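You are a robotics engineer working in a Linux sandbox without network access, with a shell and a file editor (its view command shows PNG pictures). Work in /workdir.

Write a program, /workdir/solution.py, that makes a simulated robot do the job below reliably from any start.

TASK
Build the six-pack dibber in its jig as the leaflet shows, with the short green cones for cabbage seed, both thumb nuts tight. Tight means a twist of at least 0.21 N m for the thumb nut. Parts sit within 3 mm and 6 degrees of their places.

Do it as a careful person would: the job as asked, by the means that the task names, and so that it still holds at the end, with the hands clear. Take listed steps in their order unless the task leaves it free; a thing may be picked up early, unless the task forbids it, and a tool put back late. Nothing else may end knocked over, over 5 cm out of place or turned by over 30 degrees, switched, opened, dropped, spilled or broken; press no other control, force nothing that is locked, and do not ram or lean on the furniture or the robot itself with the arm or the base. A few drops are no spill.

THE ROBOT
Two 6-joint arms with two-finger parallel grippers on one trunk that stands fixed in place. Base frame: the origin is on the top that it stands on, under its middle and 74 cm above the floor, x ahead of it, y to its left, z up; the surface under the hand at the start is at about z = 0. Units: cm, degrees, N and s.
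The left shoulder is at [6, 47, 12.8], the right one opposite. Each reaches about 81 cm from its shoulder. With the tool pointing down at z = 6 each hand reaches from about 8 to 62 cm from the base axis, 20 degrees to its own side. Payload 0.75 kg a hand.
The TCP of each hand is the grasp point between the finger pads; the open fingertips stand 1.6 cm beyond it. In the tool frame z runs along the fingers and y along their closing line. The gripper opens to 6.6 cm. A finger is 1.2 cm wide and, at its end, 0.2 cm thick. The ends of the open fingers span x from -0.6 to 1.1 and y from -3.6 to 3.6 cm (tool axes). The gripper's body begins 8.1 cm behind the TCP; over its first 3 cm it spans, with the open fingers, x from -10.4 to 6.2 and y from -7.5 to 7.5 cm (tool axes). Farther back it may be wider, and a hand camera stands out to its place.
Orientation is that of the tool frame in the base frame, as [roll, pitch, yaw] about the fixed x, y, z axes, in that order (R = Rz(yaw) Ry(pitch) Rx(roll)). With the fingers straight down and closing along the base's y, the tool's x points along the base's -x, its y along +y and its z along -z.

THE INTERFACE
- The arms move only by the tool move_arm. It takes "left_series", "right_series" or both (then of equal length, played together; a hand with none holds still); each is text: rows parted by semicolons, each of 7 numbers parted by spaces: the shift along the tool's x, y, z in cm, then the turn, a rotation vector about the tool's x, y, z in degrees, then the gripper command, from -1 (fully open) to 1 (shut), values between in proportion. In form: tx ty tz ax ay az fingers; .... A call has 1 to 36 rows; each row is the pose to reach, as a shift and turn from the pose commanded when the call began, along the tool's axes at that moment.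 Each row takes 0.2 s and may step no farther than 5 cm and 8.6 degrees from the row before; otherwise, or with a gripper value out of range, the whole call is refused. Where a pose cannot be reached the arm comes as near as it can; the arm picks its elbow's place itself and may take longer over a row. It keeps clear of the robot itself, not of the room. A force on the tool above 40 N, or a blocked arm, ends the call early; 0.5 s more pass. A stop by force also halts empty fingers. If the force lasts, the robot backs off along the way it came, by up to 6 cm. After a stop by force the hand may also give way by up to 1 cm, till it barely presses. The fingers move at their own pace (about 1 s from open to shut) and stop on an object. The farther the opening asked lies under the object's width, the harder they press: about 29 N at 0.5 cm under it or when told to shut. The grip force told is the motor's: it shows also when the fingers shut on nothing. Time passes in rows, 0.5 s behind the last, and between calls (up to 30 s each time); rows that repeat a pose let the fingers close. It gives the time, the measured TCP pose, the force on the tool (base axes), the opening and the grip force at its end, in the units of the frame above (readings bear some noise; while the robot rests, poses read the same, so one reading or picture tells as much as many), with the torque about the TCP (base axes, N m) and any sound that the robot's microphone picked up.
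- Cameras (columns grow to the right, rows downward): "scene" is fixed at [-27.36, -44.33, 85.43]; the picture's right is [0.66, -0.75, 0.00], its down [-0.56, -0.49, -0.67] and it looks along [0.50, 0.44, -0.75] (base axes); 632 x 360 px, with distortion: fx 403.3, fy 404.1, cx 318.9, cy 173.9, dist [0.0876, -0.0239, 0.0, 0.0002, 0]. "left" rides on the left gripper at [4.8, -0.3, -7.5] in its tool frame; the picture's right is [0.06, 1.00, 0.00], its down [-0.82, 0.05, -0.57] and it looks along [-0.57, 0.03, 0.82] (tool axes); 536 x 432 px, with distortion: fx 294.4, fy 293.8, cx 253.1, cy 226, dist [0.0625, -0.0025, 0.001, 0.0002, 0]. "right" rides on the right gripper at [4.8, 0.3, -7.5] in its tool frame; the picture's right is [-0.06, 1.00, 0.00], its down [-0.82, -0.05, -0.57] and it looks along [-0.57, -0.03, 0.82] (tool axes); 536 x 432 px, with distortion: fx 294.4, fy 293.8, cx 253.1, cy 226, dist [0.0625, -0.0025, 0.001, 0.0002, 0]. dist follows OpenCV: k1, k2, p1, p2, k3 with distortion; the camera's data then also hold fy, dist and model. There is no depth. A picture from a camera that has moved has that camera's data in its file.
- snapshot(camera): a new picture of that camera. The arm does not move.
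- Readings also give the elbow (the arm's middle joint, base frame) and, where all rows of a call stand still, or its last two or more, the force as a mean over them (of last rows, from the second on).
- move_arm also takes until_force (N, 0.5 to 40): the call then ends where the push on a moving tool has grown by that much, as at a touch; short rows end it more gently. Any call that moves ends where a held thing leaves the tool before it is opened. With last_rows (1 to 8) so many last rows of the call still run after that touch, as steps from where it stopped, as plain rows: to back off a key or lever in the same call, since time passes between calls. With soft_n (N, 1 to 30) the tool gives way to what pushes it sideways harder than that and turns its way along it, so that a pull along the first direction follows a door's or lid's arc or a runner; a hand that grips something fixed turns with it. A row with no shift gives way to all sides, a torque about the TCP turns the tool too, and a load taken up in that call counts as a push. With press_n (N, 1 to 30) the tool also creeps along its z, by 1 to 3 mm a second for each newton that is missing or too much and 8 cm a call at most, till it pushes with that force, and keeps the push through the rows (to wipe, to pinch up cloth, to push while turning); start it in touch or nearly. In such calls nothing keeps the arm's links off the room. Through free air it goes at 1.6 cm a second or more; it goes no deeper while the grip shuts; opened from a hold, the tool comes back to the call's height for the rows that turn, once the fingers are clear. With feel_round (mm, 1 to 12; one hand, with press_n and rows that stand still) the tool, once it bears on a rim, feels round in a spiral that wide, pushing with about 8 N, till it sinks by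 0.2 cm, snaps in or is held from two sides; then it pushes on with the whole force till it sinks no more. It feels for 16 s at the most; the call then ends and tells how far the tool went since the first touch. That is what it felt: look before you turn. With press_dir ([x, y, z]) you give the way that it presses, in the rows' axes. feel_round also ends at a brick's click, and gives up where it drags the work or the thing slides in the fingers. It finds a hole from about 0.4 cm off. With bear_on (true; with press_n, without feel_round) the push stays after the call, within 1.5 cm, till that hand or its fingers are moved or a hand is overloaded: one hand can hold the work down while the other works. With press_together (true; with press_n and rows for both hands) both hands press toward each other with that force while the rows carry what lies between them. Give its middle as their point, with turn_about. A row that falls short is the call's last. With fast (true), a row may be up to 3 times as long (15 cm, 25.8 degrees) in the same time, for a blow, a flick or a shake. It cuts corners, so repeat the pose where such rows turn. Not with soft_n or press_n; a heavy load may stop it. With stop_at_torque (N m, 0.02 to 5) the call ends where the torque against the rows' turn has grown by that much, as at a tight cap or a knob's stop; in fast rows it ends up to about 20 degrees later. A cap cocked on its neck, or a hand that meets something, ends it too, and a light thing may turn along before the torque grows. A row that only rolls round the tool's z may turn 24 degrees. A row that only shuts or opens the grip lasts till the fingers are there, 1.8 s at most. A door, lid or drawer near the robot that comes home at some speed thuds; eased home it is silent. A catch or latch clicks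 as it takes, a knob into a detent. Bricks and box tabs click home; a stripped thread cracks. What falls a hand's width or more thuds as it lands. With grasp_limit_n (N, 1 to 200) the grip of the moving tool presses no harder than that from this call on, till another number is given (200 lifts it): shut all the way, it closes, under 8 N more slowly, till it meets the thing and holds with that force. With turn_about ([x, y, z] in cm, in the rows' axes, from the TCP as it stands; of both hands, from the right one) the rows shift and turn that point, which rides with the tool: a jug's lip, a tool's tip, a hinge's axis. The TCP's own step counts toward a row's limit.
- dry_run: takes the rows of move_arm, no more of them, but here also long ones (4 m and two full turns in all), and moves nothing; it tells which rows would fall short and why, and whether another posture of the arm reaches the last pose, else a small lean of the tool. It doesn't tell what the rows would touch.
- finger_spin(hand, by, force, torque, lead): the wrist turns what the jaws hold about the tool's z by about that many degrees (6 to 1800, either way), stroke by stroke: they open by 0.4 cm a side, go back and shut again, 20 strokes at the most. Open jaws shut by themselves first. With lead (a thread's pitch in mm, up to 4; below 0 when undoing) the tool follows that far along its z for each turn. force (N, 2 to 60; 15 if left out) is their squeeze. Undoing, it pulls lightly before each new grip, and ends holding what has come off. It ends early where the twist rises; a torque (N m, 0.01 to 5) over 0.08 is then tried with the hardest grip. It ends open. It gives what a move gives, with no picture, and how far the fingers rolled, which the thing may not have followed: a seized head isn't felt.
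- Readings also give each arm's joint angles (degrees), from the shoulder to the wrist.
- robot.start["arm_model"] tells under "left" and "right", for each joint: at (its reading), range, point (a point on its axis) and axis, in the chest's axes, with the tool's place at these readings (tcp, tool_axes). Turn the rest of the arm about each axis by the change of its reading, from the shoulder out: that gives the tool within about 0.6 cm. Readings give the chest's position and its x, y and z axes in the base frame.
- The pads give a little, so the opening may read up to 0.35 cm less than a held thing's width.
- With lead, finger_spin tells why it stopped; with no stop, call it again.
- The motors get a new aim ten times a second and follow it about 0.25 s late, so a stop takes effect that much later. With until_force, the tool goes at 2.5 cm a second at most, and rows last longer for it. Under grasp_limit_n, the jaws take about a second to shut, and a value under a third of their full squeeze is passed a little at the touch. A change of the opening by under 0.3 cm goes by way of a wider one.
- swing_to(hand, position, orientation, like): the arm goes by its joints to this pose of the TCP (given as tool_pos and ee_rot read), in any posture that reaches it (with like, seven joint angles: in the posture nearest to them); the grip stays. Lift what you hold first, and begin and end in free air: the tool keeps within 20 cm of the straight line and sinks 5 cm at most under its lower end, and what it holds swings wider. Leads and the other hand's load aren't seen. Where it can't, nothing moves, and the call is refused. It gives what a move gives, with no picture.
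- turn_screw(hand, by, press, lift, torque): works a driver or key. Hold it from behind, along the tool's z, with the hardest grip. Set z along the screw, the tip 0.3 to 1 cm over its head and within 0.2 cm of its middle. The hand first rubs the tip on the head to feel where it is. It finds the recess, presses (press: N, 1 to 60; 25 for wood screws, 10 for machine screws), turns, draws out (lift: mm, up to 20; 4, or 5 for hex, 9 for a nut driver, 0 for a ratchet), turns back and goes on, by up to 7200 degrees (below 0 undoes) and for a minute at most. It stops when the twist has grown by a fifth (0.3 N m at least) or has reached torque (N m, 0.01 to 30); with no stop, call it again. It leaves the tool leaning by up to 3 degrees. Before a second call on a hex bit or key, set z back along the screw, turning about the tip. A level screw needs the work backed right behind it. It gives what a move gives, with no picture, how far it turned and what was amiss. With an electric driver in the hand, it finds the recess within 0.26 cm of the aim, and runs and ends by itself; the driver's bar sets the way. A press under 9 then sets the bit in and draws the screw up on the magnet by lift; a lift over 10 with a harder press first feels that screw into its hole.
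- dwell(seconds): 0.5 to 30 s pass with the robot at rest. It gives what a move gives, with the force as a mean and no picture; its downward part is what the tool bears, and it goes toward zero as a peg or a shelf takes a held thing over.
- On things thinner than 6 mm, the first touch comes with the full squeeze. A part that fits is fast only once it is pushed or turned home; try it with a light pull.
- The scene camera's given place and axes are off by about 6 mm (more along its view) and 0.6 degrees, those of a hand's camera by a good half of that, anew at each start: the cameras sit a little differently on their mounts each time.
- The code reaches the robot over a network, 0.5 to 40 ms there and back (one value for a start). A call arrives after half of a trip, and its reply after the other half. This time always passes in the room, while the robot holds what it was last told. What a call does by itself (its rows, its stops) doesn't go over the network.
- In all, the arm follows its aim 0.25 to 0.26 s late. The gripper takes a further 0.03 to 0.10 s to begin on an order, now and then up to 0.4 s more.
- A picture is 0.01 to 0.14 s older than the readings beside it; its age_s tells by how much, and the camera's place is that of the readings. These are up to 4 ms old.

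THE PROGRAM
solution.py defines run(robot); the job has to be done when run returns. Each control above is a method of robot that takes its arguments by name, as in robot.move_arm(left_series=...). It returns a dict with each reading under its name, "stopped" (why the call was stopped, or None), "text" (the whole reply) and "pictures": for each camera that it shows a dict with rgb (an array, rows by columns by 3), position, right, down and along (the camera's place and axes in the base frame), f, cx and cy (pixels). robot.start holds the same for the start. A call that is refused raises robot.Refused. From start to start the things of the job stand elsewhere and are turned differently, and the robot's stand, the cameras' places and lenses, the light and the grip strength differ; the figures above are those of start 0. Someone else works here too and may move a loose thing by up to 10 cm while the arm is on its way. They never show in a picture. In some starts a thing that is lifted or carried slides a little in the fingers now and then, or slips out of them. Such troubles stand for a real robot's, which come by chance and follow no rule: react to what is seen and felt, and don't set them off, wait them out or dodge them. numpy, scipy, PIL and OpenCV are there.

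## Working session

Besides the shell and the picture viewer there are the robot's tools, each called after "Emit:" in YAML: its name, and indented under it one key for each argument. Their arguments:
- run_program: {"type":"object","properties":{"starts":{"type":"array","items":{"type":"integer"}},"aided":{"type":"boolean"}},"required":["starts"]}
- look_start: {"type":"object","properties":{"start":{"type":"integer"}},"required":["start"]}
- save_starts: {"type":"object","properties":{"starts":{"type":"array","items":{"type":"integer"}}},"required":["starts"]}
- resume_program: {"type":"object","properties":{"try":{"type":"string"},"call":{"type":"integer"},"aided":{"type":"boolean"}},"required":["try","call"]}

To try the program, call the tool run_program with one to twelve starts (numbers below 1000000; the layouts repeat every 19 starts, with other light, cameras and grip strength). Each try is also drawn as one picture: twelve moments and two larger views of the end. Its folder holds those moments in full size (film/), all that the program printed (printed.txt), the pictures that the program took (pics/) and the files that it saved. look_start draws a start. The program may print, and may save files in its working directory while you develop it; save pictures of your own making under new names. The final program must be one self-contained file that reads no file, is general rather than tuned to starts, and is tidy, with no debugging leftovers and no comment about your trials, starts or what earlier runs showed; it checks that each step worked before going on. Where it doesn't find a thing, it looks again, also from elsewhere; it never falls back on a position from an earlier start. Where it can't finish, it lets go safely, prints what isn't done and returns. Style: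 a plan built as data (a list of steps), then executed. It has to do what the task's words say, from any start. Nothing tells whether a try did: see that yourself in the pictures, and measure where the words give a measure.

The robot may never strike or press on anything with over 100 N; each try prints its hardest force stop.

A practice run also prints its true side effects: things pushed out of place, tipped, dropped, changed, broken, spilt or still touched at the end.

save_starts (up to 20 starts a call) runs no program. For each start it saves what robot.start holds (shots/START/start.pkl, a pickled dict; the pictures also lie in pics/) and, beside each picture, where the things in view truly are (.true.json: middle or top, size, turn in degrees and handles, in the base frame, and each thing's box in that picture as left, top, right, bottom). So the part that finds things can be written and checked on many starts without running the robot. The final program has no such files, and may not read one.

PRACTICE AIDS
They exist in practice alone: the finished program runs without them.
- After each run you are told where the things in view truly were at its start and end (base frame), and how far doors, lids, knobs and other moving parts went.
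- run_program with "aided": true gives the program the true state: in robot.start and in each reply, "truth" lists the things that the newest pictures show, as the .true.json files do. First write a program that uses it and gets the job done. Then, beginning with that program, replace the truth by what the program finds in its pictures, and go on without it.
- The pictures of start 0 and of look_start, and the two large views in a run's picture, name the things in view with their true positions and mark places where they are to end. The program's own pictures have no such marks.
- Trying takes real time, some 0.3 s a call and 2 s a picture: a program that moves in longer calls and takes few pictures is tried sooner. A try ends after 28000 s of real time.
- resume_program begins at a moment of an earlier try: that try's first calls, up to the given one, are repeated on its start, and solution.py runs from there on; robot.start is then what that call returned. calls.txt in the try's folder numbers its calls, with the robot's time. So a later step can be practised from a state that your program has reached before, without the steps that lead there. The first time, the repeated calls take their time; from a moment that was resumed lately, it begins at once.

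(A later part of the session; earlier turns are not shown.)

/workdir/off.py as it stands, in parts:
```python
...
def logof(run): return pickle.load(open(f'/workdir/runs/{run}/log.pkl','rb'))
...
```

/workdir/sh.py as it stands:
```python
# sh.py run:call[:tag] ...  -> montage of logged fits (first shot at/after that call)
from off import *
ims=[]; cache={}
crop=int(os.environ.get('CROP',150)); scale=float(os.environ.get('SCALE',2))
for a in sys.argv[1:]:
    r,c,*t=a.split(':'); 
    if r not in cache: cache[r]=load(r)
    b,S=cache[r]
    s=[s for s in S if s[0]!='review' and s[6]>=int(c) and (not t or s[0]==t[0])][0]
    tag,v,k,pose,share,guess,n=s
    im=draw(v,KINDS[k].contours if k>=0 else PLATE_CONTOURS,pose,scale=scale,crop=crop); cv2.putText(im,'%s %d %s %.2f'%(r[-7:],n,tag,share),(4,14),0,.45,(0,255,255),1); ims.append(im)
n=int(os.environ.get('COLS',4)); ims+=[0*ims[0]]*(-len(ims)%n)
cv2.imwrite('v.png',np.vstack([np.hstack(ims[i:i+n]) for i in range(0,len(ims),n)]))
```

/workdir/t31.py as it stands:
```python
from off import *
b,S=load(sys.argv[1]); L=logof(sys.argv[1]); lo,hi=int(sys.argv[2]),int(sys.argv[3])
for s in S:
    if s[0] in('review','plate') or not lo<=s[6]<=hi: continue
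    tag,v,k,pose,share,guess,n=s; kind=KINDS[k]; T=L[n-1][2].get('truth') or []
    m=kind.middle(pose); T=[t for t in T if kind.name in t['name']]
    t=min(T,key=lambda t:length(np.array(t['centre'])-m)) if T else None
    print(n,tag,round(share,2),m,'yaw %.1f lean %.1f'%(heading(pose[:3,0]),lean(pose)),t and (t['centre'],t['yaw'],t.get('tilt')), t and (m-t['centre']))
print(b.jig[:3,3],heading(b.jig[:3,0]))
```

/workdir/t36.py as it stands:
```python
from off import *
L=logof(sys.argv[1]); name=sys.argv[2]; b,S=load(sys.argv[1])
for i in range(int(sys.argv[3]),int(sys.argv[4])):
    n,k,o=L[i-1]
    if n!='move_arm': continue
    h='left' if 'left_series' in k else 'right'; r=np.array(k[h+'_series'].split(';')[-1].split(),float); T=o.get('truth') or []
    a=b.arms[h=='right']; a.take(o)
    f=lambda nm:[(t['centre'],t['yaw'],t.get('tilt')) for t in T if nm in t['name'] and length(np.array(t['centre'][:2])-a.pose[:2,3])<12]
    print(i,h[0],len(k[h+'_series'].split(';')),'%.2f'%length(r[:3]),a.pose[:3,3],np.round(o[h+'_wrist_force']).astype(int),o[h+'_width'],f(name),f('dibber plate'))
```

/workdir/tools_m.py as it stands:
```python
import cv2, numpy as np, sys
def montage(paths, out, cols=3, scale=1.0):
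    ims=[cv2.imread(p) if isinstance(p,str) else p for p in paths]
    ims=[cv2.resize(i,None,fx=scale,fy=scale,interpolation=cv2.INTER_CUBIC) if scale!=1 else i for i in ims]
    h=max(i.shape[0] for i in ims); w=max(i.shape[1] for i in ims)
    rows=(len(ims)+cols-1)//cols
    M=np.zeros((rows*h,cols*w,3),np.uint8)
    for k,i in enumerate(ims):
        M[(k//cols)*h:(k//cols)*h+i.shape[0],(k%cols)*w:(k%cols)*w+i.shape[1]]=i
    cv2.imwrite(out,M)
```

```bash
cd /workdir; for k in 20 23 32 33; do echo == $k; grep -vE "turn [0-9]|spin |before|held|placed|down |REFUSED" runs/023_start$k/printed.txt | cut -c1-170; done
```

```text
== 20
  [70] calibrated 22 0.15
  [70] parts leaflet True block [27.48 22.09] [('short ', 13.1, 12.5, 1.9, 0), ('short ', 37.0, 29.6, 2.0, 0), ('short ', 41.6, 11.5, 2.0, 0), ('short ', 21.9, 10.7, 1.9,
[70] short cone [13.13 12.49  1.95] 0 left tilt -5 cost 0.0 seat 3 
[99] short cone [36.97 29.6   1.95] 0 left tilt -10 cost 0.1 seat 0 
[119] short cone [41.57 11.47  1.97] 0 left tilt -5 cost 0.2 seat 5 
[140] short cone [21.93 10.74  1.93] 0 right tilt -15 cost 0.2 seat 2 
[165] short cone [35.93 20.45  1.59] 37 left tilt -20 cost 0.4 seat 1 
[191] short cone [ 33.27 -17.02   1.88] 76 right tilt -75 cost 15.7 seat None [10.23  2.23  0.22]
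  [198] the short cone is not in the grip
  [211] parts leaflet True block [27.48 22.09] [('keeper', 47.4, -29.3, 0.6, 0), ('spacer', 12.5, -15.3, 1.9, 0), ('spacer', 17.4, -2.3, 2.0, 0), ('handle', 37.6, -33.0, 
Setback in 'set the six short green cones in the plate': the short cone is not in the grip
[211] short cone [ 33.21 -16.97   1.93] 77 right tilt -90 cost 16.9 seat None [11.77 -6.23  0.22]
  [227] the short cone is not in the grip
  [241] parts leaflet True block [27.48 22.09] [('keeper', 47.4, -29.3, 0.6, 0), ('spacer', 12.5, -15.3, 1.9, 0), ('spacer', 17.4, -2.3, 2.0, 0), ('handle', 37.6, -33.0, 
Setback in 'set the six short green cones in the plate': the short cone is not in the grip
[241] short cone [ 32.73 -16.79   1.96] 74 right tilt -90 cost 18.4 seat None [11.77 -6.23  0.22]
  [255] the short cone is not in the grip
  [269] parts leaflet True block [27.48 22.09] [('keeper', 47.4, -29.3, 0.6, 0), ('spacer', 12.5, -15.3, 1.9, 0), ('spacer', 17.4, -2.3, 2.0, 0), ('handle', 37.6, -33.0, 
Setback in 'set the six short green cones in the plate': the short cone is not in the grip
[269] short cone [ 32.66 -16.8    1.96] 75 right tilt -90 cost 17.7 seat None [11.77 -6.23  0.22]
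  [276] the short cone is not in the grip
  [288] parts leaflet True block [27.48 22.09] [('keeper', 47.4, -29.3, 0.6, 0), ('spacer', 12.5, -15.3, 1.9, 0), ('spacer', 17.4, -2.3, 2.0, 0), ('handle', 37.6, -33.0, 
Setback in 'set the six short green cones in the plate': the short cone is not in the grip
[288] short cone [ 32.65 -16.77   1.96] 75 right tilt -90 cost 20.5 seat None [10.23  2.23  0.22]
  [299] the short cone is not in the grip
  [311] parts leaflet True block [27.57 12.8 ] [('keeper', 47.4, -29.3, 0.6, 0), ('spacer', 12.5, -15.3, 1.9, 0), ('spacer', 17.4, -2.3, 2.0, 0), ('handle', 37.6, -33.0, 
Setback in 'set the six short green cones in the plate': the short cone is not in the grip
[311] short cone [ 32.72 -16.97   1.9 ] 76 right tilt -75 cost 17.8 seat None [13.77  4.23  0.22]
  [321] the short cone is not in the grip
  [333] parts leaflet True block [27.59 12.8 ] [('keeper', 47.4, -29.3, 0.6, 0), ('spacer', 12.5, -15.3, 1.9, 0), ('spacer', 17.4, -2.3, 2.0, 0), ('handle', 37.6, -33.0, 
Setback in 'set the six short green cones in the plate': the short cone is not in the grip
[333] short cone [ 32.71 -17.18   1.93] 76 right tilt -75 cost 16.8 seat None [ 6.23 -9.77  0.22]
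  [341] the short cone is not in the grip
  [353] parts leaflet True block [27.52 12.87] [('keeper', 47.4, -29.3, 0.6, 0), ('spacer', 12.5, -15.3, 1.9, 0), ('spacer', 17.4, -2.3, 2.0, 0), ('handle', 37.6, -33.0, 
Setback in 'set the six short green cones in the plate': the short cone is not in the grip
[353] short cone [ 32.71 -17.12   1.96] 77 right tilt -90 cost 18.7 seat None [11.77 -6.23  0.22]
  [360] the short cone is not in the grip
  [372] parts leaflet True block [27.62 12.67] [('keeper', 47.4, -29.3, 0.6, 0), ('spacer', 12.5, -15.3, 1.9, 0), ('spacer', 17.4, -2.3, 2.0, 0), ('handle', 37.6, -33.0, 
Setback in 'set the six short green cones in the plate': the short cone is not in the grip
[372] short cone [ 33.08 -17.36   1.86] 76 right tilt 75 cost 18.2 seat None [11.77 -6.23  0.22]
  [386] the short cone is not in the grip
  [400] parts leaflet True block [27.62 12.67] [('keeper', 47.4, -29.3, 0.6, 0), ('spacer', 12.5, -15.3, 1.9, 0), ('spacer', 17.4, -2.3, 2.0, 0), ('handle', 37.6, -33.0, 
Setback in 'set the six short green cones in the plate': the short cone is not in the grip
[400] short cone [ 33.03 -17.59   1.88] 74 right tilt 90 cost 16.8 seat None [11.77 -6.23  0.22]
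   slid 0.78 [-0.69 -0.03 -0.77 -0.44 11.24  0.04]
   slid 0.86 [ 0.43  0.    0.61  0.84 -3.36 -0.07]
   slid 0.97 [ 0.16  0.    0.4  -0.14 -8.76 -0.01]
[417] short cone [10.4 -7.6  0.7] 76 right tilt -40 cost 2.1 seat 4 
  [423] the hand met something
  [437] parts leaflet True block [22.97 17.54] [('keeper', 47.4, -29.3, 0.6, 0), ('spacer', 12.5, -15.3, 1.9, 0), ('spacer', 17.4, -2.3, 2.0, 0), ('handle', 37.6, -33.0, 
Setback in 'set the six short green cones in the plate': the hand met something
[437] short cone [ 9.8  -6.99  0.79] 76 right tilt 25 cost 10.3 seat 4 
  [448] the short cone did not come along
  [463] parts leaflet True block [22.93 17.49] [('keeper', 47.4, -29.3, 0.6, 0), ('spacer', 12.5, -15.3, 1.9, 0), ('spacer', 17.4, -2.3, 2.0, 0), ('handle', 37.6, -33.0, 
Setback in 'set the six short green cones in the plate': the short cone did not come along
[463] short cone [ 9.74 -6.88  0.73] 77 right tilt -75 cost 14.2 seat None [10.23  2.23  0.22]
  [472] the short cone is not in the grip
  [485] parts leaflet True block [22.93 17.49] [('keeper', 47.4, -29.3, 0.6, 0), ('spacer', 12.5, -15.3, 1.9, 0), ('spacer', 17.4, -2.3, 2.0, 0), ('handle', 37.6, -33.0, 
Setback in 'set the six short green cones in the plate': the short cone is not in the grip
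[485] short cone [ 9.72 -6.77  0.75] 77 right tilt 75 cost 16.7 seat None [10.23  5.77  0.22]
  [492] the short cone is not in the grip
  [506] parts leaflet True block [22.93 17.49] [('keeper', 47.4, -29.3, 0.6, 0), ('spacer', 12.5, -15.3, 1.9, 0), ('spacer', 17.4, -2.3, 2.0, 0), ('handle', 37.6, -33.0, 
Setback in 'set the six short green cones in the plate': the short cone is not in the grip
[506] short cone [ 9.8  -6.8   0.72] 76 right tilt -75 cost 16.1 seat None [10.23  5.77  0.22]
[524] short cone [11.6  4.4  0.7] 76 right tilt 45 cost 2.5 seat 4 
   slid 1.0 [-0.12 -0.02 -0.21 -0.16  1.27 -0.  ]
[547] keeper plate [ 47.42 -29.28   0.56] 0 right tilt 5 cost 0.4 seat 0 
  [549] plate 1.00 194 [-0.07 -0.03  0.    0.    0.   -0.16]
[578] spacer [ 12.46 -15.29   1.95] 0 right tilt 0 cost 0.0 seat 0 
  [580] plate 1.00 167 [-0.01  0.04  0.    0.    0.    0.19]
[600] spacer [17.36 -2.27  1.97] 0 left tilt 0 cost 0.0 seat 1 
  [603] plate 1.00 145 [-0.01 -0.07  0.    0.    0.   -0.04]
[674] handle [ 37.56 -33.     0.97] 0 right tilt 0 cost 0.0 seat 0 
  [677] plate 1.00 157 [0.04 0.07 0.   0.   0.   0.17]
   slid 0.95 [ 0.12 -0.01 -0.08 -0.03  1.18  0.13]
   slid 0.96 [ 0.01  0.    0.   -0.06  0.89  0.13]
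   slid 0.97 [ 0.01 -0.    0.   -0.1   1.11  0.  ]
   slid 0.96 [ 0.01  0.    0.    0.16  1.13 -0.09]
   slid 0.95 [ 0.03  0.   -0.01 -0.12  1.32  0.05]
   slid 0.96 [-0.04  0.    0.01  0.14  1.2   0.03]
[745] thumb nut [ 28.58 -42.94   0.87] 0 right tilt 0 cost 0.0 seat 0 
  [747] plate 1.00 167 [-0.02  0.03  0.    0.    0.    0.18]
[768] thumb nut [38.36 22.23  0.89] 0 left tilt 0 cost 0.0 seat 1 
  [771] plate 1.00 161 [ 0.04 -0.13  0.    0.    0.   -0.39]
[792] thumb nut [ 29.99 -12.3   15.39] 0 right tilt 0 cost 315.0 seat 0 
  [897] move_arm: stopped in row 4 (right hand): the torque grew by the amount asked; the commanded pose is now the measured one []
[913] thumb nut [29.8   2.5  15.32] 0 left tilt 0 cost 330.0 seat 1 
[1069] thumb nut [29.73  2.47 14.8 ] 0 left tilt 0 cost 75.0 seat 1 
  [1103] move_arm: stopped in row 2 (left hand): the torque grew by the amount asked; the commanded pose is now the measured one []
[1199] thumb nut [ 29.89 -12.38  14.8 ] 0 right tilt 0 cost 60.0 seat 0 
[1219] thumb nut [29.82  2.58 14.8 ] 0 left tilt 0 cost 60.0 seat 1 
DONE
calls 1239 cpu 216
== 23
  [70] calibrated 22 0.15
  [70] parts leaflet True block [39.3  21.38] [('short ', 50.7, -8.6, 1.9, 0), ('short ', 34.9, 13.7, 2.0, 0), ('short ', 22.3, 22.6, 2.0, 0), ('short ', 50.3, 3.6, 1.9, 
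[70] short cone [50.69 -8.6   1.9 ] 0 right tilt -15 cost 0.2 seat 2 
[102] short cone [22.34 22.59  1.95] 0 left tilt -20 cost 0.6 seat 5 
[131] short cone [39.59 36.13  1.93] 0 left tilt -25 cost 0.7 seat 3 
[150] short cone [34.56 37.67  1.99] 0 left tilt -25 cost 0.8 seat 4 
[172] short cone [50.32  3.6   1.91] 0 left tilt -30 cost 1.4 seat 1 
[202] short cone [34.91 13.75  1.95] 0 right tilt -40 cost 1.8 seat 0 
[231] keeper plate [ 12.76 -17.11   0.61] 0 right tilt 5 cost 0.4 seat 0 
  [233] plate 1.00 185 [0.02 0.02 0.   0.   0.   0.16]
   slid 1.0 [ 0.13 -0.02 -0.37 -0.17 -0.16  0.03]
[259] spacer [ 33.59 -23.42   1.93] 0 right tilt 0 cost 0.0 seat 0 
  [262] plate 0.99 157 [ 0.08 -0.07  0.    0.    0.   -0.07]
[286] spacer [ 61.41 -29.52   1.96] 0 right tilt -25 cost 0.7 seat 1 
  [288] plate 0.99 165 [-0.02  0.04  0.    0.    0.   -0.04]
[318] handle [ 30.35 -40.03   0.96] 0 right tilt -10 cost 0.1 seat 0 
  [320] plate 1.00 172 [-0.   -0.02  0.    0.    0.    0.16]
[351] thumb nut [26.76 -6.76  0.9 ] 0 right tilt 0 cost 0.0 seat 0 
  [353] plate 1.00 159 [-0.03  0.01  0.    0.    0.    0.09]
[376] thumb nut [50.94 -1.28  0.85] 0 right tilt 27 cost 16.1 seat None [14. -2.  0.]
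  [389] the thumb nut has slid in the fingers
  [406] parts leaflet True block [39.3  21.38] [('thumb ', 50.8, -1.3, 0.9, 0)]
Setback in 'start the two thumb nuts': the thumb nut has slid in the fingers
[406] thumb nut [50.83 -1.31  0.89] 0 right tilt -27 cost 16.7 seat None [26.  0.  0.]
[423] thumb nut [26.   0.   0.9] 0 left tilt -13 cost 1.7 seat 1 
  [426] plate 1.00 168 [-0.04 -0.05  0.    0.    0.   -0.33]
[449] thumb nut [ 39.91 -12.17  15.35] 0 right tilt 0 cost 330.0 seat 0 
  [550] move_arm: stopped in row 16 (right hand): the torque grew by the amount asked; the commanded pose is now the measured one []
  [567] the thumb nut is not in the grip
  [580] parts leaflet True block [39.3  21.38] []
Setback in 'run the first thumb nut down': the thumb nut is not in the grip
[580] thumb nut [ 39.91 -12.17  14.8 ] 0 right tilt -13 cost 90.0 seat 0 
[613] thumb nut [39.81  2.63 15.55] 0 left tilt -13 cost 135.0 seat 1 
  [662] move_arm: stopped in row 5 (left hand): the torque grew by the amount asked; the commanded pose is now the measured one []
[816] thumb nut [39.82  2.69 14.93] 0 left tilt -13 cost 90.0 seat 1 
  [831] move_arm: stopped in row 9 (left hand): the torque grew by the amount asked; the commanded pose is now the measured one []
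[924] thumb nut [ 39.88 -12.2   14.8 ] 0 right tilt 0 cost 60.0 seat 0 
[957] thumb nut [39.76  2.73 14.88] 0 left tilt -13 cost 75.0 seat 1 
DONE
calls 981 cpu 51
== 32
  [71] calibrated 22 0.20
  [71] parts leaflet True block [38.3  32.37] [('short ', 50.0, 14.8, 1.9, 0), ('short ', 31.8, 0.9, 1.9, 0), ('short ', 28.4, 27.9, 2.0, 0), ('short ', 52.2, 25.7, 1.9, 
[71] short cone [28.4  27.93  1.96] 0 left tilt 0 cost 0.0 seat 3 
[94] short cone [50.04 14.81  1.87] 0 left tilt -5 cost 0.0 seat 0 
[121] short cone [31.82  0.88  1.93] 0 left tilt -5 cost 0.0 seat 4 
   slid 1.0 [-0.03  0.   -0.16 -0.34  2.2   0.  ]
[152] short cone [26.78 40.2   1.95] 0 left tilt -5 cost 0.1 seat 5 
[174] short cone [38.49 44.39  1.94] 0 left tilt -15 cost 0.3 seat 1 
  [178] the short cone is not where it was
  [180] parts leaflet True block [38.3  32.37] [('short ', 52.2, 25.7, 1.9, 0), ('keeper', 30.3, -25.5, 0.6, 0), ('spacer', 50.5, -3.2, 1.9, 0), ('spacer', 18.2, -23.0, 2
  [215] parts leaflet True block [38.3  32.38] [('short ', 52.2, 25.7, 1.9, 0), ('keeper', 30.3, -25.5, 0.6, 0), ('spacer', 50.5, -3.2, 1.9, 0), ('spacer', 18.2, -23.0, 2
Setback in 'set the six short green cones in the plate': the short cone is not where it was
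[215] short cone [52.2  25.67  1.9 ] 0 left tilt -15 cost 0.4 seat 1 
[242] short cone [46.62 44.15  0.66] 78 left tilt -50 cost 4.6 seat 2 
[261] keeper plate [ 30.35 -25.53   0.61] 0 right tilt 20 cost 3.8 seat 0 
  [264] plate 1.00 193 [-0.06  0.02  0.    0.    0.    0.35]
   slid 0.98 [ 0.1  -0.01  0.21  0.21  4.65 -0.13]
   slid 1.0 [ 0.12  0.    0.26  0.13  3.63 -0.1 ]
  [368] the keeper plate has left the grip
Setback in 'lay the keeper plate on the cones': the arm fell short
Setback in 'lay the keeper plate on the cones': it found no way there; nothing moved
Setback in 'lay the keeper plate on the cones': it found no way there; nothing moved
Setback in 'lay the keeper plate on the cones': it found no way there; nothing moved
Setback in 'lay the keeper plate on the cones': it found no way there; nothing moved
Setback in 'lay the keeper plate on the cones': it found no way there; nothing moved
Setback in 'lay the keeper plate on the cones': it found no way there; nothing moved
Setback in 'lay the keeper plate on the cones': it found no way there; nothing moved
GAVE UP lay the keeper plate on the cones
calls 376 cpu 48
== 33
  [70] calibrated 23 0.12
  [70] parts leaflet True block [22.75 21.99] [('short ', 10.4, 21.8, 1.9, 0), ('short ', 13.9, 14.3, 1.9, 0), ('short ', 30.1, 11.5, 1.9, 0), ('short ', 16.9, 34.1, 1.9,
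[70] short cone [13.95 14.29  1.91] 0 left tilt -5 cost 0.0 seat 0 
  [74] the short cone is not where it was
  [87] parts leaflet True block [22.74 22.03] [('short ', 10.4, 21.8, 1.9, 0), ('short ', 30.1, 11.5, 1.9, 0), ('short ', 16.9, 34.1, 1.9, 0), ('short ', 16.6, 5.6, 1.9, 
Setback in 'set the six short green cones in the plate': the short cone is not where it was
[87] short cone [30.95 28.52  1.95] 0 left tilt -5 cost 0.0 seat 3 
   slid 0.97 [ 0.13 -0.02 -0.22  0.12  1.56  0.  ]
[108] short cone [16.59  5.58  1.89] 0 right tilt -10 cost 0.1 seat 5 
[131] short cone [16.86 34.11  1.93] 0 left tilt -5 cost 0.1 seat 0 
[159] short cone [10.35 21.79  1.93] 0 left tilt -10 cost 0.2 seat 4 
[178] short cone [30.14 11.48  1.93] 0 left tilt -15 cost 0.3 seat 1 
   slid 1.0 [ 0.08 -0.01 -0.41 -0.58  1.95 -0.05]
[203] short cone [ 4.04 17.48  0.82] 77 left tilt 45 cost 2.6 seat 2 
   slid 1.0 [ -0.02   0.06  -0.66  -0.01 -13.39  -0.  ]
   slid 1.0 [ 0.08 -0.01 -0.    0.06 -3.45 -0.  ]
   slid 1.0 [ 0.12 -0.    0.12 -0.08 -7.2   0.  ]
[227] keeper plate [ 11.96 -31.31   0.61] 0 right tilt 5 cost 0.0 seat 0 
  [230] plate 1.00 180 [-0.06 -0.03  0.    0.    0.   -0.18]
   slid 1.0 [ 0.12 -0.02 -0.11  0.09 -6.05 -0.17]
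   slid 1.0 [-0.02 -0.01  0.01 -0.12 -9.06 -0.59]
   slid 1.0 [-0.03  0.    0.01  0.53  1.07  0.06]
[255] spacer [ 34.2  -23.31   1.92] 0 right tilt 0 cost 0.0 seat 0 
  [257] plate 1.00 167 [ 0.03 -0.01  0.    0.    0.   -0.16]
   slid 0.74 [ 0.2  -0.04 -0.24 -0.44 -1.44 -0.  ]
[286] spacer [ 45.72 -27.98   1.92] 0 right tilt -5 cost 0.0 seat 1 
  [288] plate 1.00 154 [-0.03  0.01  0.    0.    0.    0.02]
[347] handle [ 28.22 -30.91   0.99] 0 right tilt 0 cost 0.0 seat 0 
  [349] plate 1.00 150 [ 0.08 -0.02  0.    0.    0.   -0.1 ]
[370] thumb nut [ 35.96 -15.81   0.85] 0 right tilt 0 cost 0.0 seat 0 
  [372] plate 1.00 153 [ 0.04 -0.02  0.    0.    0.    0.23]
[393] thumb nut [  5.19 -11.18   0.91] 0 right tilt 0 cost 0.3 seat 1 
  [396] plate 1.00 175 [ 0.06 -0.05  0.    0.    0.    0.21]
[417] thumb nut [ 24.91 -12.28  15.38] 0 right tilt 0 cost 330.0 seat 0 
  [501] move_arm: stopped in row 21 (right hand): the torque grew by the amount asked; the commanded pose is now the measured one []
[524] thumb nut [24.89  2.52 15.4 ] 0 left tilt 0 cost 315.0 seat 1 
  [609] move_arm: stopped in row 14 (left hand): the torque grew by the amount asked; the commanded pose is now the measured one []
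  [624] move_arm: stopped in row 10 (left hand): the torque grew by the amount asked; the commanded pose is now the measured one []
[638] thumb nut [24.91  2.49 14.8 ] 0 left tilt 0 cost 60.0 seat 1 
  [736] move_arm: stopped in row 3 (left hand): the torque grew by the amount asked; the commanded pose is now the measured one []
[762] thumb nut [ 24.87 -12.3   14.8 ] 0 right tilt 0 cost 60.0 seat 0 
[779] thumb nut [24.82  2.4  14.8 ] 0 right tilt 0 cost 75.0 seat 1 
DONE
calls 805 cpu 65
```

```bash
cd /workdir; awk '/^\[261\]/,/GAVE/' runs/023_start32/printed.txt | grep -v REFUSED | cut -c1-120 | head -70; python t36.py 023_start32 "keeper" 268 300 | cut -c1-170
```

```text
[261] keeper plate [ 30.35 -25.53   0.61] 0 right tilt 20 cost 3.8 seat 0 
  [264] plate 1.00 193 [-0.06  0.02  0.    0.    0.    0.35]
   before 0.95 [-0.    0.03  0.    0.    0.    0.04]
   before 1.0 [-0.01 -0.    0.    0.    0.   -0.01]
   held 0.99 [-0.23  0.09 -0.   -0.    0.    0.34]
   held 0.8 [-0.01  0.    0.   -0.   -0.    0.07]
   held 0.82 [ 0.    0.    0.    0.   -0.   -0.09]
   held 0.92 [ 0.01 -0.01 -0.    0.   -0.    0.09]
  [288] down 7.1 lag -0.18
   held 0.66 [-0.2  -0.04  0.    0.    0.    1.06]
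   slid 0.98 [ 0.1  -0.01  0.21  0.21  4.65 -0.13]
  [290] down 5.1 lag 1.58
   held 0.89 [ 0.    0.02  0.   -0.   -0.   -0.15]
   held 0.91 [-0.09 -0.01  0.   -0.   -0.    0.07]
  [297] down 7.1 lag 0.53
   held 0.64 [-0.08 -0.   -0.   -0.    0.    0.32]
   slid 1.0 [ 0.12  0.    0.26  0.13  3.63 -0.1 ]
  [299] down 5.1 lag 3.16
   held 0.89 [-0.01  0.01  0.    0.    0.   -0.07]
   held 0.89 [ 0.01 -0.01  0.   -0.    0.    0.05]
  [313] down 7.1 lag 0.97
   held 0.91 [ 0.    0.01  0.    0.    0.   -0.05]
   held 0.91 [-0.03 -0.    0.   -0.   -0.   -0.04]
  [327] down 7.1 lag 1.03
   held 0.89 [-0.    0.    0.   -0.   -0.   -0.01]
   held 0.91 [ 0.1 -0.  -0.   0.   0.  -0.1]
  [341] down 7.1 lag 0.95
   held 0.91 [-0.    0.01  0.   -0.   -0.   -0.04]
   held 0.87 [-0.06 -0.02  0.   -0.   -0.    0.16]
  [355] down 7.1 lag 0.98
   held 0.84 [-0.01  0.   -0.    0.   -0.   -0.02]
  [368] move_arm: stopped in row 7 (right hand): the held thing left the tool; the commanded pose is now the measured on
  [368] the keeper plate has left the grip
Setback in 'lay the keeper plate on the cones': the arm fell short
Setback in 'lay the keeper plate on the cones': it found no way there; nothing moved
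Setback in 'lay the keeper plate on the cones': it found no way there; nothing moved
Setback in 'lay the keeper plate on the cones': it found no way there; nothing moved
Setback in 'lay the keeper plate on the cones': it found no way there; nothing moved
Setback in 'lay the keeper plate on the cones': it found no way there; nothing moved
Setback in 'lay the keeper plate on the cones': it found no way there; nothing moved
Setback in 'lay the keeper plate on the cones': it found no way there; nothing moved
GAVE UP lay the keeper plate on the cones
268 r 3 0.85 [ 29.87 -19.88   4.11] [-5 -5  1] 6.6 [([29.9, -25.9, 0.6], -85.0, 0)] []
270 r 5 3.13 [ 29.91 -20.98   1.83] [ 1  5 11] 6.55 [([29.9, -25.9, 0.6], -85.0, 0)] []
271 r 3 0.56 [ 29.92 -20.95   1.84] [-2 -1  3] 6.58 [([29.9, -25.9, 0.6], -85.0, 0)] []
272 r 3 0.52 [ 29.91 -20.94   1.82] [ 6  8 -1] 6.6 [([29.9, -25.9, 0.6], -85.0, 0)] []
273 r 2 0.00 [ 29.84 -20.93   1.82] [4 5 0] 5.54 [([29.8, -25.9, 0.6], -85.0, 0)] []
275 r 6 3.32 [ 29.75 -20.94   4.56] [ 1  1 -7] 5.54 [([29.7, -25.9, 3.4], -84.0, 0)] []
277 r 35 26.69 [39.45 -0.64 19.63] [14 16  3] 5.54 [([39.0, 3.8, 18.5], 91.0, 0)] [([40.0, 4.9, 9.7], -90.0, 0)]
278 r 5 3.80 [40.31  0.37 17.7 ] [-10 -12  -5] 5.54 [([39.9, 4.8, 16.6], 90.0, 1)] [([40.0, 4.9, 9.7], -90.0, 0)]
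280 r 3 0.32 [40.23  0.46 17.61] [-6 -9 -2] 5.54 [([39.8, 4.9, 16.5], 90.0, 1)] [([40.0, 4.9, 9.7], -90.0, 0)]
281 r 3 0.49 [40.17  0.38 16.98] [-6 -7 -4] 5.54 [([39.7, 4.8, 15.8], 90.0, 0)] [([40.0, 4.9, 9.7], -90.0, 0)]
282 r 3 0.38 [40.32  0.37 17.29] [-11 -13  -5] 5.54 [([39.9, 4.8, 16.1], 90.0, 0)] [([40.0, 4.9, 9.7], -90.0, 0)]
283 r 3 0.90 [40.35  0.43 17.15] [ 5  6 -2] 5.54 [([39.9, 4.8, 16.0], 90.0, 0)] [([40.0, 4.9, 9.7], -90.0, 0)]
284 r 3 0.05 [40.34  0.43 17.18] [ 5  5 -1] 5.54 [([39.9, 4.8, 16.0], 90.0, 0)] [([40.0, 4.9, 9.7], -90.0, 0)]
285 r 3 0.19 [40.07  0.35 16.77] [13 15  2] 5.54 [([39.6, 4.8, 15.6], 91.0, 0)] [([40.0, 4.9, 9.7], -90.0, 0)]
286 r 3 0.77 [40.25  0.45 17.31] [ 5  5 -2] 5.54 [([39.8, 4.9, 16.2], 90.0, 0)] [([40.0, 4.9, 9.7], -90.0, 0)]
287 r 7 2.13 [40.27  0.41 15.35] [13 15  1] 5.54 [([39.8, 4.8, 14.2], 90.0, 0)] [([39.9, 4.9, 9.7], -90.0, 0)]
289 r 7 2.02 [40.28  0.47 14.06] [6 8 1] 5.54 [([39.9, 4.9, 13.2], 90.0, 5)] [([39.9, 4.9, 9.7], -90.0, 0)]
291 r 6 2.96 [40.34  0.54 17.49] [-11 -15  -6] 5.54 [([39.9, 4.9, 16.3], 90.0, 0)] [([40.0, 4.9, 9.7], -90.0, 0)]
293 r 3 0.18 [40.25  0.7  17.4 ] [-10 -12  -6] 5.54 [([39.8, 5.0, 16.2], 90.0, 0)] [([40.0, 4.9, 9.7], -90.0, 0)]
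294 r 3 0.04 [40.24  0.68 17.36] [ -9 -12  -6] 5.54 [([39.8, 5.0, 16.2], 90.0, 0)] [([40.0, 4.9, 9.7], -90.0, 0)]
295 r 3 0.03 [40.17  0.72 17.47] [3 3 2] 5.54 [([39.7, 5.1, 16.2], 91.0, 0)] [([40.0, 4.9, 9.7], -90.0, 0)]
296 r 7 0.73 [40.22  0.71 16.17] [11 14  6] 5.54 [([39.8, 5.1, 15.1], 91.0, 2)] [([39.9, 5.0, 9.7], -90.0, 0)]
298 r 9 2.02 [40.27  0.73 15.63] [ 7 10 14] 5.54 [([39.8, 5.1, 14.8], 91.0, 5)] [([40.0, 5.1, 9.7], -90.0, 0)]
```

```bash
cd /workdir; python t36.py 023_start32 "keeper" 352 377 | cut -c1-170; python - <<'EOF'
from off import *
L=logof('023_start32')
for i in (366,367,368,369,374,375,376):
    n,k,o=L[i-1]; print(i,n,str(o.get('text'))[:700].replace('\n',' | '),'\n')
EOF
```

```text
352 r 3 0.27 [40.16  0.23 16.61] [ 4  5 12] 5.54 [([39.7, 4.5, 15.4], 90.0, 1)] [([40.0, 5.0, 9.7], -91.0, 0)]
353 r 3 0.24 [40.16  0.22 16.63] [-3 -3  9] 5.54 [([39.7, 4.4, 15.4], 90.0, 1)] [([40.0, 5.0, 9.7], -91.0, 0)]
354 r 5 0.75 [40.17  0.23 16.62] [-6 -8 16] 5.54 [([39.7, 4.5, 15.4], 90.0, 1)] [([40.0, 5.0, 9.7], -91.0, 0)]
356 r 3 0.72 [40.03  0.09 16.6 ] [ 6  7 16] 5.54 [([39.6, 4.3, 15.4], 90.0, 1)] [([40.0, 5.0, 9.7], -91.0, 0)]
358 r 4 0.50 [40.    0.04 16.6 ] [ 4  5 18] 5.54 [([39.5, 4.3, 15.4], 90.0, 1)] [([40.0, 5.0, 9.7], -91.0, 0)]
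359 r 4 0.32 [40.01  0.06 16.61] [-3 -6 12] 5.54 [([39.5, 4.3, 15.4], 90.0, 1)] [([40.0, 5.0, 9.7], -91.0, 0)]
360 r 4 0.31 [39.98  0.03 16.59] [ 3  0 18] 5.54 [([39.5, 4.2, 15.4], 90.0, 1)] [([40.0, 5.0, 9.7], -91.0, 0)]
361 r 4 0.95 [39.97  0.01 16.59] [ 4  1 12] 5.54 [([39.5, 4.2, 15.4], 90.0, 1)] [([40.0, 5.0, 9.7], -91.0, 0)]
362 r 4 0.47 [39.92  0.07 16.58] [ 2 -2 15] 5.54 [([39.4, 4.3, 15.4], 90.0, 1)] [([40.0, 5.0, 9.7], -91.0, 0)]
363 r 4 0.25 [39.76 -0.03 16.52] [ 9  6 19] 5.54 [([39.3, 4.2, 15.4], 90.0, 1)] [([40.0, 5.0, 9.7], -91.0, 0)]
364 r 4 1.24 [39.7  -0.09 16.49] [11  8 27] 5.54 [([39.3, 4.2, 15.4], 90.0, 1)] [([40.0, 5.0, 9.7], -91.0, 0)]
365 r 4 0.28 [39.67 -0.11 16.45] [ 7  5 27] 5.54 [([39.2, 4.2, 15.4], 90.0, 1)] [([40.0, 5.0, 9.7], -91.0, 0)]
366 r 4 0.25 [39.61 -0.16 16.42] [ 7  3 30] 5.54 [([39.1, 4.1, 15.4], 90.0, 0)] [([40.0, 5.0, 9.7], -91.0, 0)]
367 r 4 0.36 [39.4  -0.3  16.38] [10  8 32] 5.54 [([38.9, 4.0, 15.4], 90.0, 0)] [([40.0, 5.0, 9.7], -91.0, 0)]
368 r 7 0.97 [37.75  1.01 11.69] [5 7 1] 0.16 [([30.1, 7.0, 2.6], 95.0, 33)] [([40.0, 5.0, 9.7], -90.0, 0)]
369 r 2 0.00 [37.73  1.17 11.77] [4 7 0] 6.6 [([30.1, 7.1, 0.6], 93.0, 0)] [([40.0, 5.0, 9.7], -90.0, 0)]
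370 r 9 6.39 [36.08 -1.21 16.75] [10 16  2] 6.6 [([30.1, 7.1, 0.6], 93.0, 0)] [([40.0, 5.0, 9.7], -90.0, 0)]
372 r 22 49.95 [ 31.24 -46.52  34.59] [8 1 6] 6.6 [] []
373 l 20 17.72 [36.45 32.94 25.59] [ 2 -3  4] 6.6 [] []
374 l 19 20.42 [26.23 15.   21.73] [-1 -2  3] 6.6 [([30.1, 7.1, 0.6], 93.0, 0)] []
376 r 4 0.24 [ 31.71 -46.54  34.88] [-6 -1 -6] 6.6 [] []
366 move_arm t: 608.2 | left_tool_pos: [28.11, 46.42, 33.05] | left_ee_rot: [-177.6, -0.7, -179.8] | left_wrist_force: [0.2, 0.0, 0.7] | left_wrist_torque: [0.01, -0.02, 0.01] | left_width: 3.13 | left_gripper_force: 0.0 | left_joint angles: [-0.7, -22.3, 0.0, 92.4, 2.6, 110.6, 0.4] | left_elbow: [0.1, 46.91, 42.81] | right_tool_pos: [39.59, -0.55, 15.67] | right_ee_rot: [-178.7, -6.1, 85.3] | right_wrist_force: [7.1, 3.4, 29.6] | right_wrist_torque: [0.16, -0.04, -0.01] | right_width: 5.54 | right_gripper_force: 24.8 | right_joint angles: [52.6, 50.3, 0.0, 23.9, 4.4, 101.3, 148.2] | right_elbow: [22.28, -25.58, 27.39] | right joints allow a turn about the tool's z of: [20.0, -320.0] | chest position: [-0.02, -0.02, 12.81] | chest axes: [[1. 

367 move_arm t: 609.5 | left_tool_pos: [28.11, 46.42, 33.05] | left_ee_rot: [-177.6, -0.7, -179.8] | left_wrist_force: [0.2, 0.4, 0.1] | left_wrist_torque: [0.0, 0.02, -0.01] | left_width: 3.13 | left_gripper_force: 0.0 | left_joint angles: [-0.7, -22.3, 0.0, 92.4, 2.6, 110.6, 0.4] | left_elbow: [0.1, 46.91, 42.81] | right_tool_pos: [39.38, -0.69, 15.64] | right_ee_rot: [-178.4, -5.4, 85.6] | right_wrist_force: [10.3, 7.8, 32.5] | right_wrist_torque: [0.19, -0.15, 0.06] | right_width: 5.54 | right_gripper_force: 24.5 | right_joint angles: [52.7, 50.5, 0.0, 23.6, 4.4, 102.2, 148.1] | right_elbow: [22.3, -25.59, 27.3] | right joints allow a turn about the tool's z of: [20.0, -320.0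] | chest position: [-0.02, -0.02, 12.81] | chest axes: [[1.0,  

368 move_arm t: 611.5 | left_tool_pos: [28.11, 46.43, 33.05] | left_ee_rot: [-177.6, -0.7, -179.8] | left_wrist_force: [-0.3, 0.0, -0.8] | left_wrist_torque: [0.03, 0.02, 0.01] | left_width: 3.13 | left_gripper_force: 0.1 | left_joint angles: [-0.7, -22.3, 0.0, 92.4, 2.6, 110.6, 0.4] | left_elbow: [0.1, 46.91, 42.81] | right_tool_pos: [37.76, 0.57, 10.97] | right_ee_rot: [-175.7, -1.3, 87.6] | right_wrist_force: [5.0, 6.8, 0.9] | right_wrist_torque: [-0.11, 0.09, 0.02] | right_width: 0.16 | right_gripper_force: 0.0 | right_joint angles: [54.8, 56.8, 0.0, 20.5, 4.5, 104.0, 148.1] | right_elbow: [22.4, -23.79, 24.29] | right joints allow a turn about the tool's z of: [20.0, -320.0] | chest position: [-0.02, -0.02, 12.81] | chest axes: [[1.0, 0 

369 move_arm t: 613.2 | left_tool_pos: [28.11, 46.42, 33.05] | left_ee_rot: [-177.6, -0.7, -179.8] | left_wrist_force: [0.3, 0.0, 0.1] | left_mean force: [0.09, -0.16, 0.04] | left_wrist_torque: [0.01, 0.01, 0.03] | left_width: 3.13 | left_gripper_force: 0.1 | left_joint angles: [-0.7, -22.3, 0.0, 92.4, 2.6, 110.6, 0.4] | left_elbow: [0.1, 46.91, 42.81] | right_tool_pos: [37.74, 0.74, 11.05] | right_ee_rot: [-175.8, -1.3, 87.5] | right_wrist_force: [4.1, 6.6, 0.1] | right_mean force: [-0.33, -0.93, -0.74] | right_wrist_torque: [-0.21, 0.03, -0.02] | right_width: 6.6 | right_gripper_force: 0.1 | right_joint angles: [54.9, 58.6, 0.0, 16.7, 4.4, 105.8, 148.5] | right_elbow: [22.5, -23.5, 23.4] | right joints allow a turn about the tool's z of:  

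374 move_arm t: 631.4 | left_tool_pos: [26.41, 15.29, 21.28] | left_ee_rot: [-158.9, -50.6, -71.1] | left_wrist_force: [-1.3, -2.5, 2.9] | left_wrist_torque: [0.21, -0.01, 0.16] | left_width: 6.6 | left_gripper_force: 0.0 | left_joint angles: [66.3, -22.8, 0.0, 131.6, -43.2, 26.0, -143.1] | left_elbow: [3.5, 52.61, 42.78] | right_tool_pos: [30.68, -46.82, 34.43] | right_ee_rot: [-176.3, -12.0, 174.9] | right_wrist_force: [4.5, 0.9, 1.9] | right_wrist_torque: [0.05, 0.05, -0.01] | right_width: 6.6 | right_gripper_force: 0.1 | right_joint angles: [2.2, -9.6, 0.0, 79.0, -2.6, 123.0, 5.7] | right_elbow: [6.92, -47.0, 43.4] | left joints allow a turn about the tool's z of: [30.0, -320.0] | chest position: [-0.02, -0.02, 12.81] | chest axes: [[1.0 

375 snapshot taken 

376 move_arm t: 632.2 | left_tool_pos: [26.4, 15.3, 21.27] | left_ee_rot: [-158.9, -50.5, -71.1] | left_wrist_force: [0.1, -1.5, 2.0] | left_wrist_torque: [0.22, -0.03, 0.19] | left_width: 6.6 | left_gripper_force: 0.0 | left_joint angles: [66.3, -22.8, 0.0, 131.6, -43.2, 25.9, -143.1] | left_elbow: [3.5, 52.61, 42.78] | right_tool_pos: [31.2, -46.78, 34.72] | right_ee_rot: [-176.2, -14.0, 174.8] | right_wrist_force: [-5.7, -0.6, -6.0] | right_wrist_torque: [-0.03, -0.22, -0.03] | right_width: 6.6 | right_gripper_force: 0.0 | right_joint angles: [2.1, -7.2, 0.0, 76.2, -2.5, 125.4, 5.6] | right_elbow: [8.1, -46.88, 43.29] | right hand out of reach, approached as far as the arm can: row 1 (row 1: joint 5 at its end (1 is at the shoulder);  
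```

```bash
cd /workdir; python t36.py 023_start20 "short cone" 193 200 | cut -c1-250;  python t36.py 023_start20 "short cone" 222 229 | cut -c1-250; python t36.py 023_start20 "short cone" 250 257 | cut -c1-250; python t36.py 023_start20 "short cone" 402 425 | cut -c1-200; python t31.py 023_start20 191 300 | grep -v placed; python sh.py 023_start20:193:before 023_start20:195:before 023_start20:213:before 023_start20:243:before 023_start20:402:before 023_start20:405:held 023_start20:405:slid 023_start20:411:slid
```

```text
193 r 15 36.32 [ 35.65 -20.6    9.34] [2 0 4] 2.34 [([32.0, -9.2, 4.7], -51.0, 0)] []
195 r 7 4.35 [ 34.91 -18.62   5.47] [1 0 4] 2.34 [([32.0, -9.2, 4.7], -51.0, 0), ([33.3, -17.2, 2.0], 102.0, 76)] []
197 r 5 2.11 [ 34.39 -17.47   3.51] [-6 -4  1] 2.34 [([32.0, -9.2, 4.7], -51.0, 0), ([33.3, -17.2, 2.0], 100.0, 76)] []
198 r 2 0.00 [ 34.45 -17.28   3.54] [-4 -2  2] 1.91 [([32.0, -9.2, 4.7], -51.0, 0), ([33.4, -17.2, 2.0], 100.0, 77)] []
199 r 2 0.00 [ 34.46 -17.34   3.54] [-1  0  0] 2.41 [([32.0, -9.2, 4.7], -51.0, 0), ([33.3, -17.2, 2.0], 100.0, 76)] []
222 r 3 0.59 [ 34.06 -17.71   3.57] [-10 -12  11] 2.41 [([32.0, -9.2, 4.7], -51.0, 0), ([33.3, -17.2, 2.0], 100.0, 76)] []
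223 r 3 0.32 [ 34.06 -17.72   3.56] [ -7 -14  17] 2.41 [([32.0, -9.2, 4.7], -51.0, 0), ([33.3, -17.2, 2.0], 100.0, 76)] []
224 r 3 0.24 [ 34.06 -17.72   3.56] [ -5 -12  19] 2.41 [([32.0, -9.2, 4.7], -51.0, 0), ([33.3, -17.2, 2.0], 100.0, 76)] []
225 r 3 0.24 [ 34.05 -17.73   3.57] [ -6 -12  19] 2.41 [([32.0, -9.2, 4.7], -51.0, 0), ([33.3, -17.2, 2.0], 100.0, 76)] []
226 r 3 0.54 [ 34.04 -17.71   3.58] [-10 -15  16] 2.44 [([32.0, -9.2, 4.7], -51.0, 0), ([33.3, -17.2, 2.0], 100.0, 76)] []
227 r 2 0.00 [ 34.13 -17.9    3.46] [ -9 -16  14] 1.91 [([32.0, -9.2, 4.7], -51.0, 0), ([33.4, -17.6, 2.0], 98.0, 78)] []
228 r 2 0.00 [ 34.06 -17.69   3.58] [ -8 -14  14] 2.44 [([32.0, -9.2, 4.7], -51.0, 0), ([33.4, -17.5, 2.0], 97.0, 76)] []
250 r 3 0.18 [ 33.43 -17.51   3.62] [-4 -8 13] 2.38 [([32.0, -9.2, 4.7], -51.0, 0), ([32.8, -17.0, 2.0], 60.0, 76)] []
251 r 3 0.14 [ 33.43 -17.51   3.62] [ 0 -5 15] 2.38 [([32.0, -9.2, 4.7], -51.0, 0), ([32.8, -17.0, 2.0], 60.0, 76)] []
252 r 3 0.09 [ 33.4  -17.5    3.63] [-3 -7 16] 2.41 [([32.0, -9.2, 4.7], -51.0, 0), ([32.8, -17.0, 2.0], 60.0, 76)] []
253 r 3 0.16 [ 33.4  -17.5    3.63] [-6 -9 17] 2.41 [([32.0, -9.2, 4.7], -51.0, 0), ([32.8, -17.0, 2.0], 60.0, 76)] []
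254 r 3 0.20 [ 33.42 -17.49   3.63] [ -9 -12  16] 2.41 [([32.0, -9.2, 4.7], -51.0, 0), ([32.8, -17.0, 2.0], 60.0, 76)] []
255 r 2 0.00 [ 33.41 -17.4    3.5 ] [-6 -9 14] 1.91 [([32.0, -9.2, 4.7], -51.0, 0), ([32.9, -17.0, 1.9], 62.0, 77)] []
256 r 2 0.00 [ 33.38 -17.28   3.58] [ -7 -12  17] 2.21 [([32.0, -9.2, 4.7], -51.0, 0), ([32.9, -17.0, 2.0], 58.0, 76)] []
403 r 7 5.13 [ 33.84 -18.33   5.59] [-7 -5  0] 2.41 [([32.0, -9.2, 4.7], -51.0, 0), ([33.1, -17.7, 2.0], -41.0, 76)] []
405 r 5 2.89 [ 33.36 -17.81   3.29] [ 4  0 10] 2.38 [([32.0, -9.2, 4.7], -51.0, 0), ([33.1, -17.7, 2.0], -42.0, 76)] []
406 r 3 0.77 [ 33.33 -17.81   3.3 ] [8 4 0] 2.41 [([32.0, -9.2, 4.7], -51.0, 0), ([33.1, -17.7, 2.0], -42.0, 76)] []
407 r 2 0.00 [ 33.25 -17.86   3.32] [ 0 -1  0] 1.25 [([32.0, -9.2, 4.7], -51.0, 0), ([33.2, -17.7, 2.0], -39.0, 78)] []
409 r 6 3.60 [ 33.18 -17.88   6.18] [ 1  0 -7] 1.25 [([32.0, -9.2, 4.7], -51.0, 0), ([33.2, -17.7, 4.8], -38.0, 78)] []
411 r 34 25.00 [10.06 -8.77  7.3 ] [0 1 5] 1.25 [([9.9, -8.6, 5.9], 105.0, 81)] []
412 r 5 2.02 [10.49 -8.03  5.39] [-2 -7  0] 1.25 [([10.3, -7.9, 4.0], 106.0, 81)] []
414 r 4 0.45 [10.75 -7.65  5.1 ] [-2 -8  0] 1.25 [([10.5, -7.6, 3.8], 90.0, 73)] []
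415 r 10 3.29 [10.77 -7.65  2.2 ] [ 0 -1  3] 1.25 [([10.5, -7.7, 0.8], 89.0, 73)] []
416 r 2 0.00 [10.78 -7.69  2.13] [-1 -2  3] 2.34 [([10.4, -7.6, 0.8], 107.0, 76)] []
417 r 9 7.20 [10.83 -7.66  8.12] [ 0  1 -6] 2.34 [([9.9, -6.9, 0.8], 117.0, 76)] []
418 r 23 19.00 [  7.18 -10.66  27.14] [-1  9  4] 3.04 [([9.9, -6.9, 0.8], 117.0, 76)] []
419 r 22 20.73 [  5.75 -12.23   7.35] [-1  1  4] 3.04 [([9.9, -6.9, 0.8], 117.0, 76)] []
421 r 7 4.89 [ 6.33 -8.84  3.77] [ 2 -6  1] 3.04 [([9.9, -6.9, 0.8], 117.0, 76)] []
423 r 5 2.42 [ 6.72 -8.49  2.94] [ 2 -6  2] 3.04 [([9.9, -6.9, 0.8], 117.0, 76)] []
424 r 2 0.00 [ 6.72 -8.47  2.95] [ 2 -6  3] 3.04 [([9.9, -6.9, 0.8], 117.0, 76)] []
194 before 0.89 [ 33.26 -17.15   2.14] yaw 84.5 lean 77.9 ([33.3, -17.2, 2.0], 102.0, 76) [-0.04  0.05  0.14]
196 before 0.89 [ 33.25 -17.15   2.16] yaw 85.9 lean 78.6 ([33.3, -17.2, 2.0], 102.0, 76) [-0.05  0.05  0.16]
213 before 0.85 [ 33.14 -17.07   2.11] yaw 87.2 lean 77.8 ([33.3, -17.1, 2.0], 100.0, 76) [-0.16  0.03  0.11]
215 before 0.84 [ 33.12 -17.09   2.1 ] yaw 88.8 lean 78.7 ([33.3, -17.1, 2.0], 100.0, 76) [-0.18  0.01  0.1 ]
243 before 0.88 [ 32.61 -16.92   2.11] yaw 76.8 lean 74.7 ([32.8, -17.0, 2.0], 54.0, 76) [-0.19  0.08  0.11]
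245 before 0.85 [ 32.61 -16.89   2.06] yaw 79.4 lean 76.2 ([32.8, -17.0, 2.0], 54.0, 76) [-0.19  0.11  0.06]
271 before 0.84 [ 32.54 -16.95   2.15] yaw 73.7 lean 76.4 ([32.7, -17.0, 2.0], 49.0, 76) [-0.16  0.05  0.15]
273 before 0.84 [ 32.48 -16.92   2.12] yaw 77.7 lean 78.5 ([32.7, -17.0, 2.0], 49.0, 76) [-0.22  0.08  0.12]
290 before 0.87 [ 32.51 -16.89   2.12] yaw 74.3 lean 76.9 ([32.7, -16.9, 2.0], 53.0, 76) [-0.19  0.01  0.12]
292 before 0.82 [ 32.47 -16.89   2.13] yaw 76.9 lean 78.0 ([32.7, -16.9, 2.0], 53.0, 76) [-0.23  0.01  0.13]
[29.9 -4.9  0. ] 90.72323938272542
```

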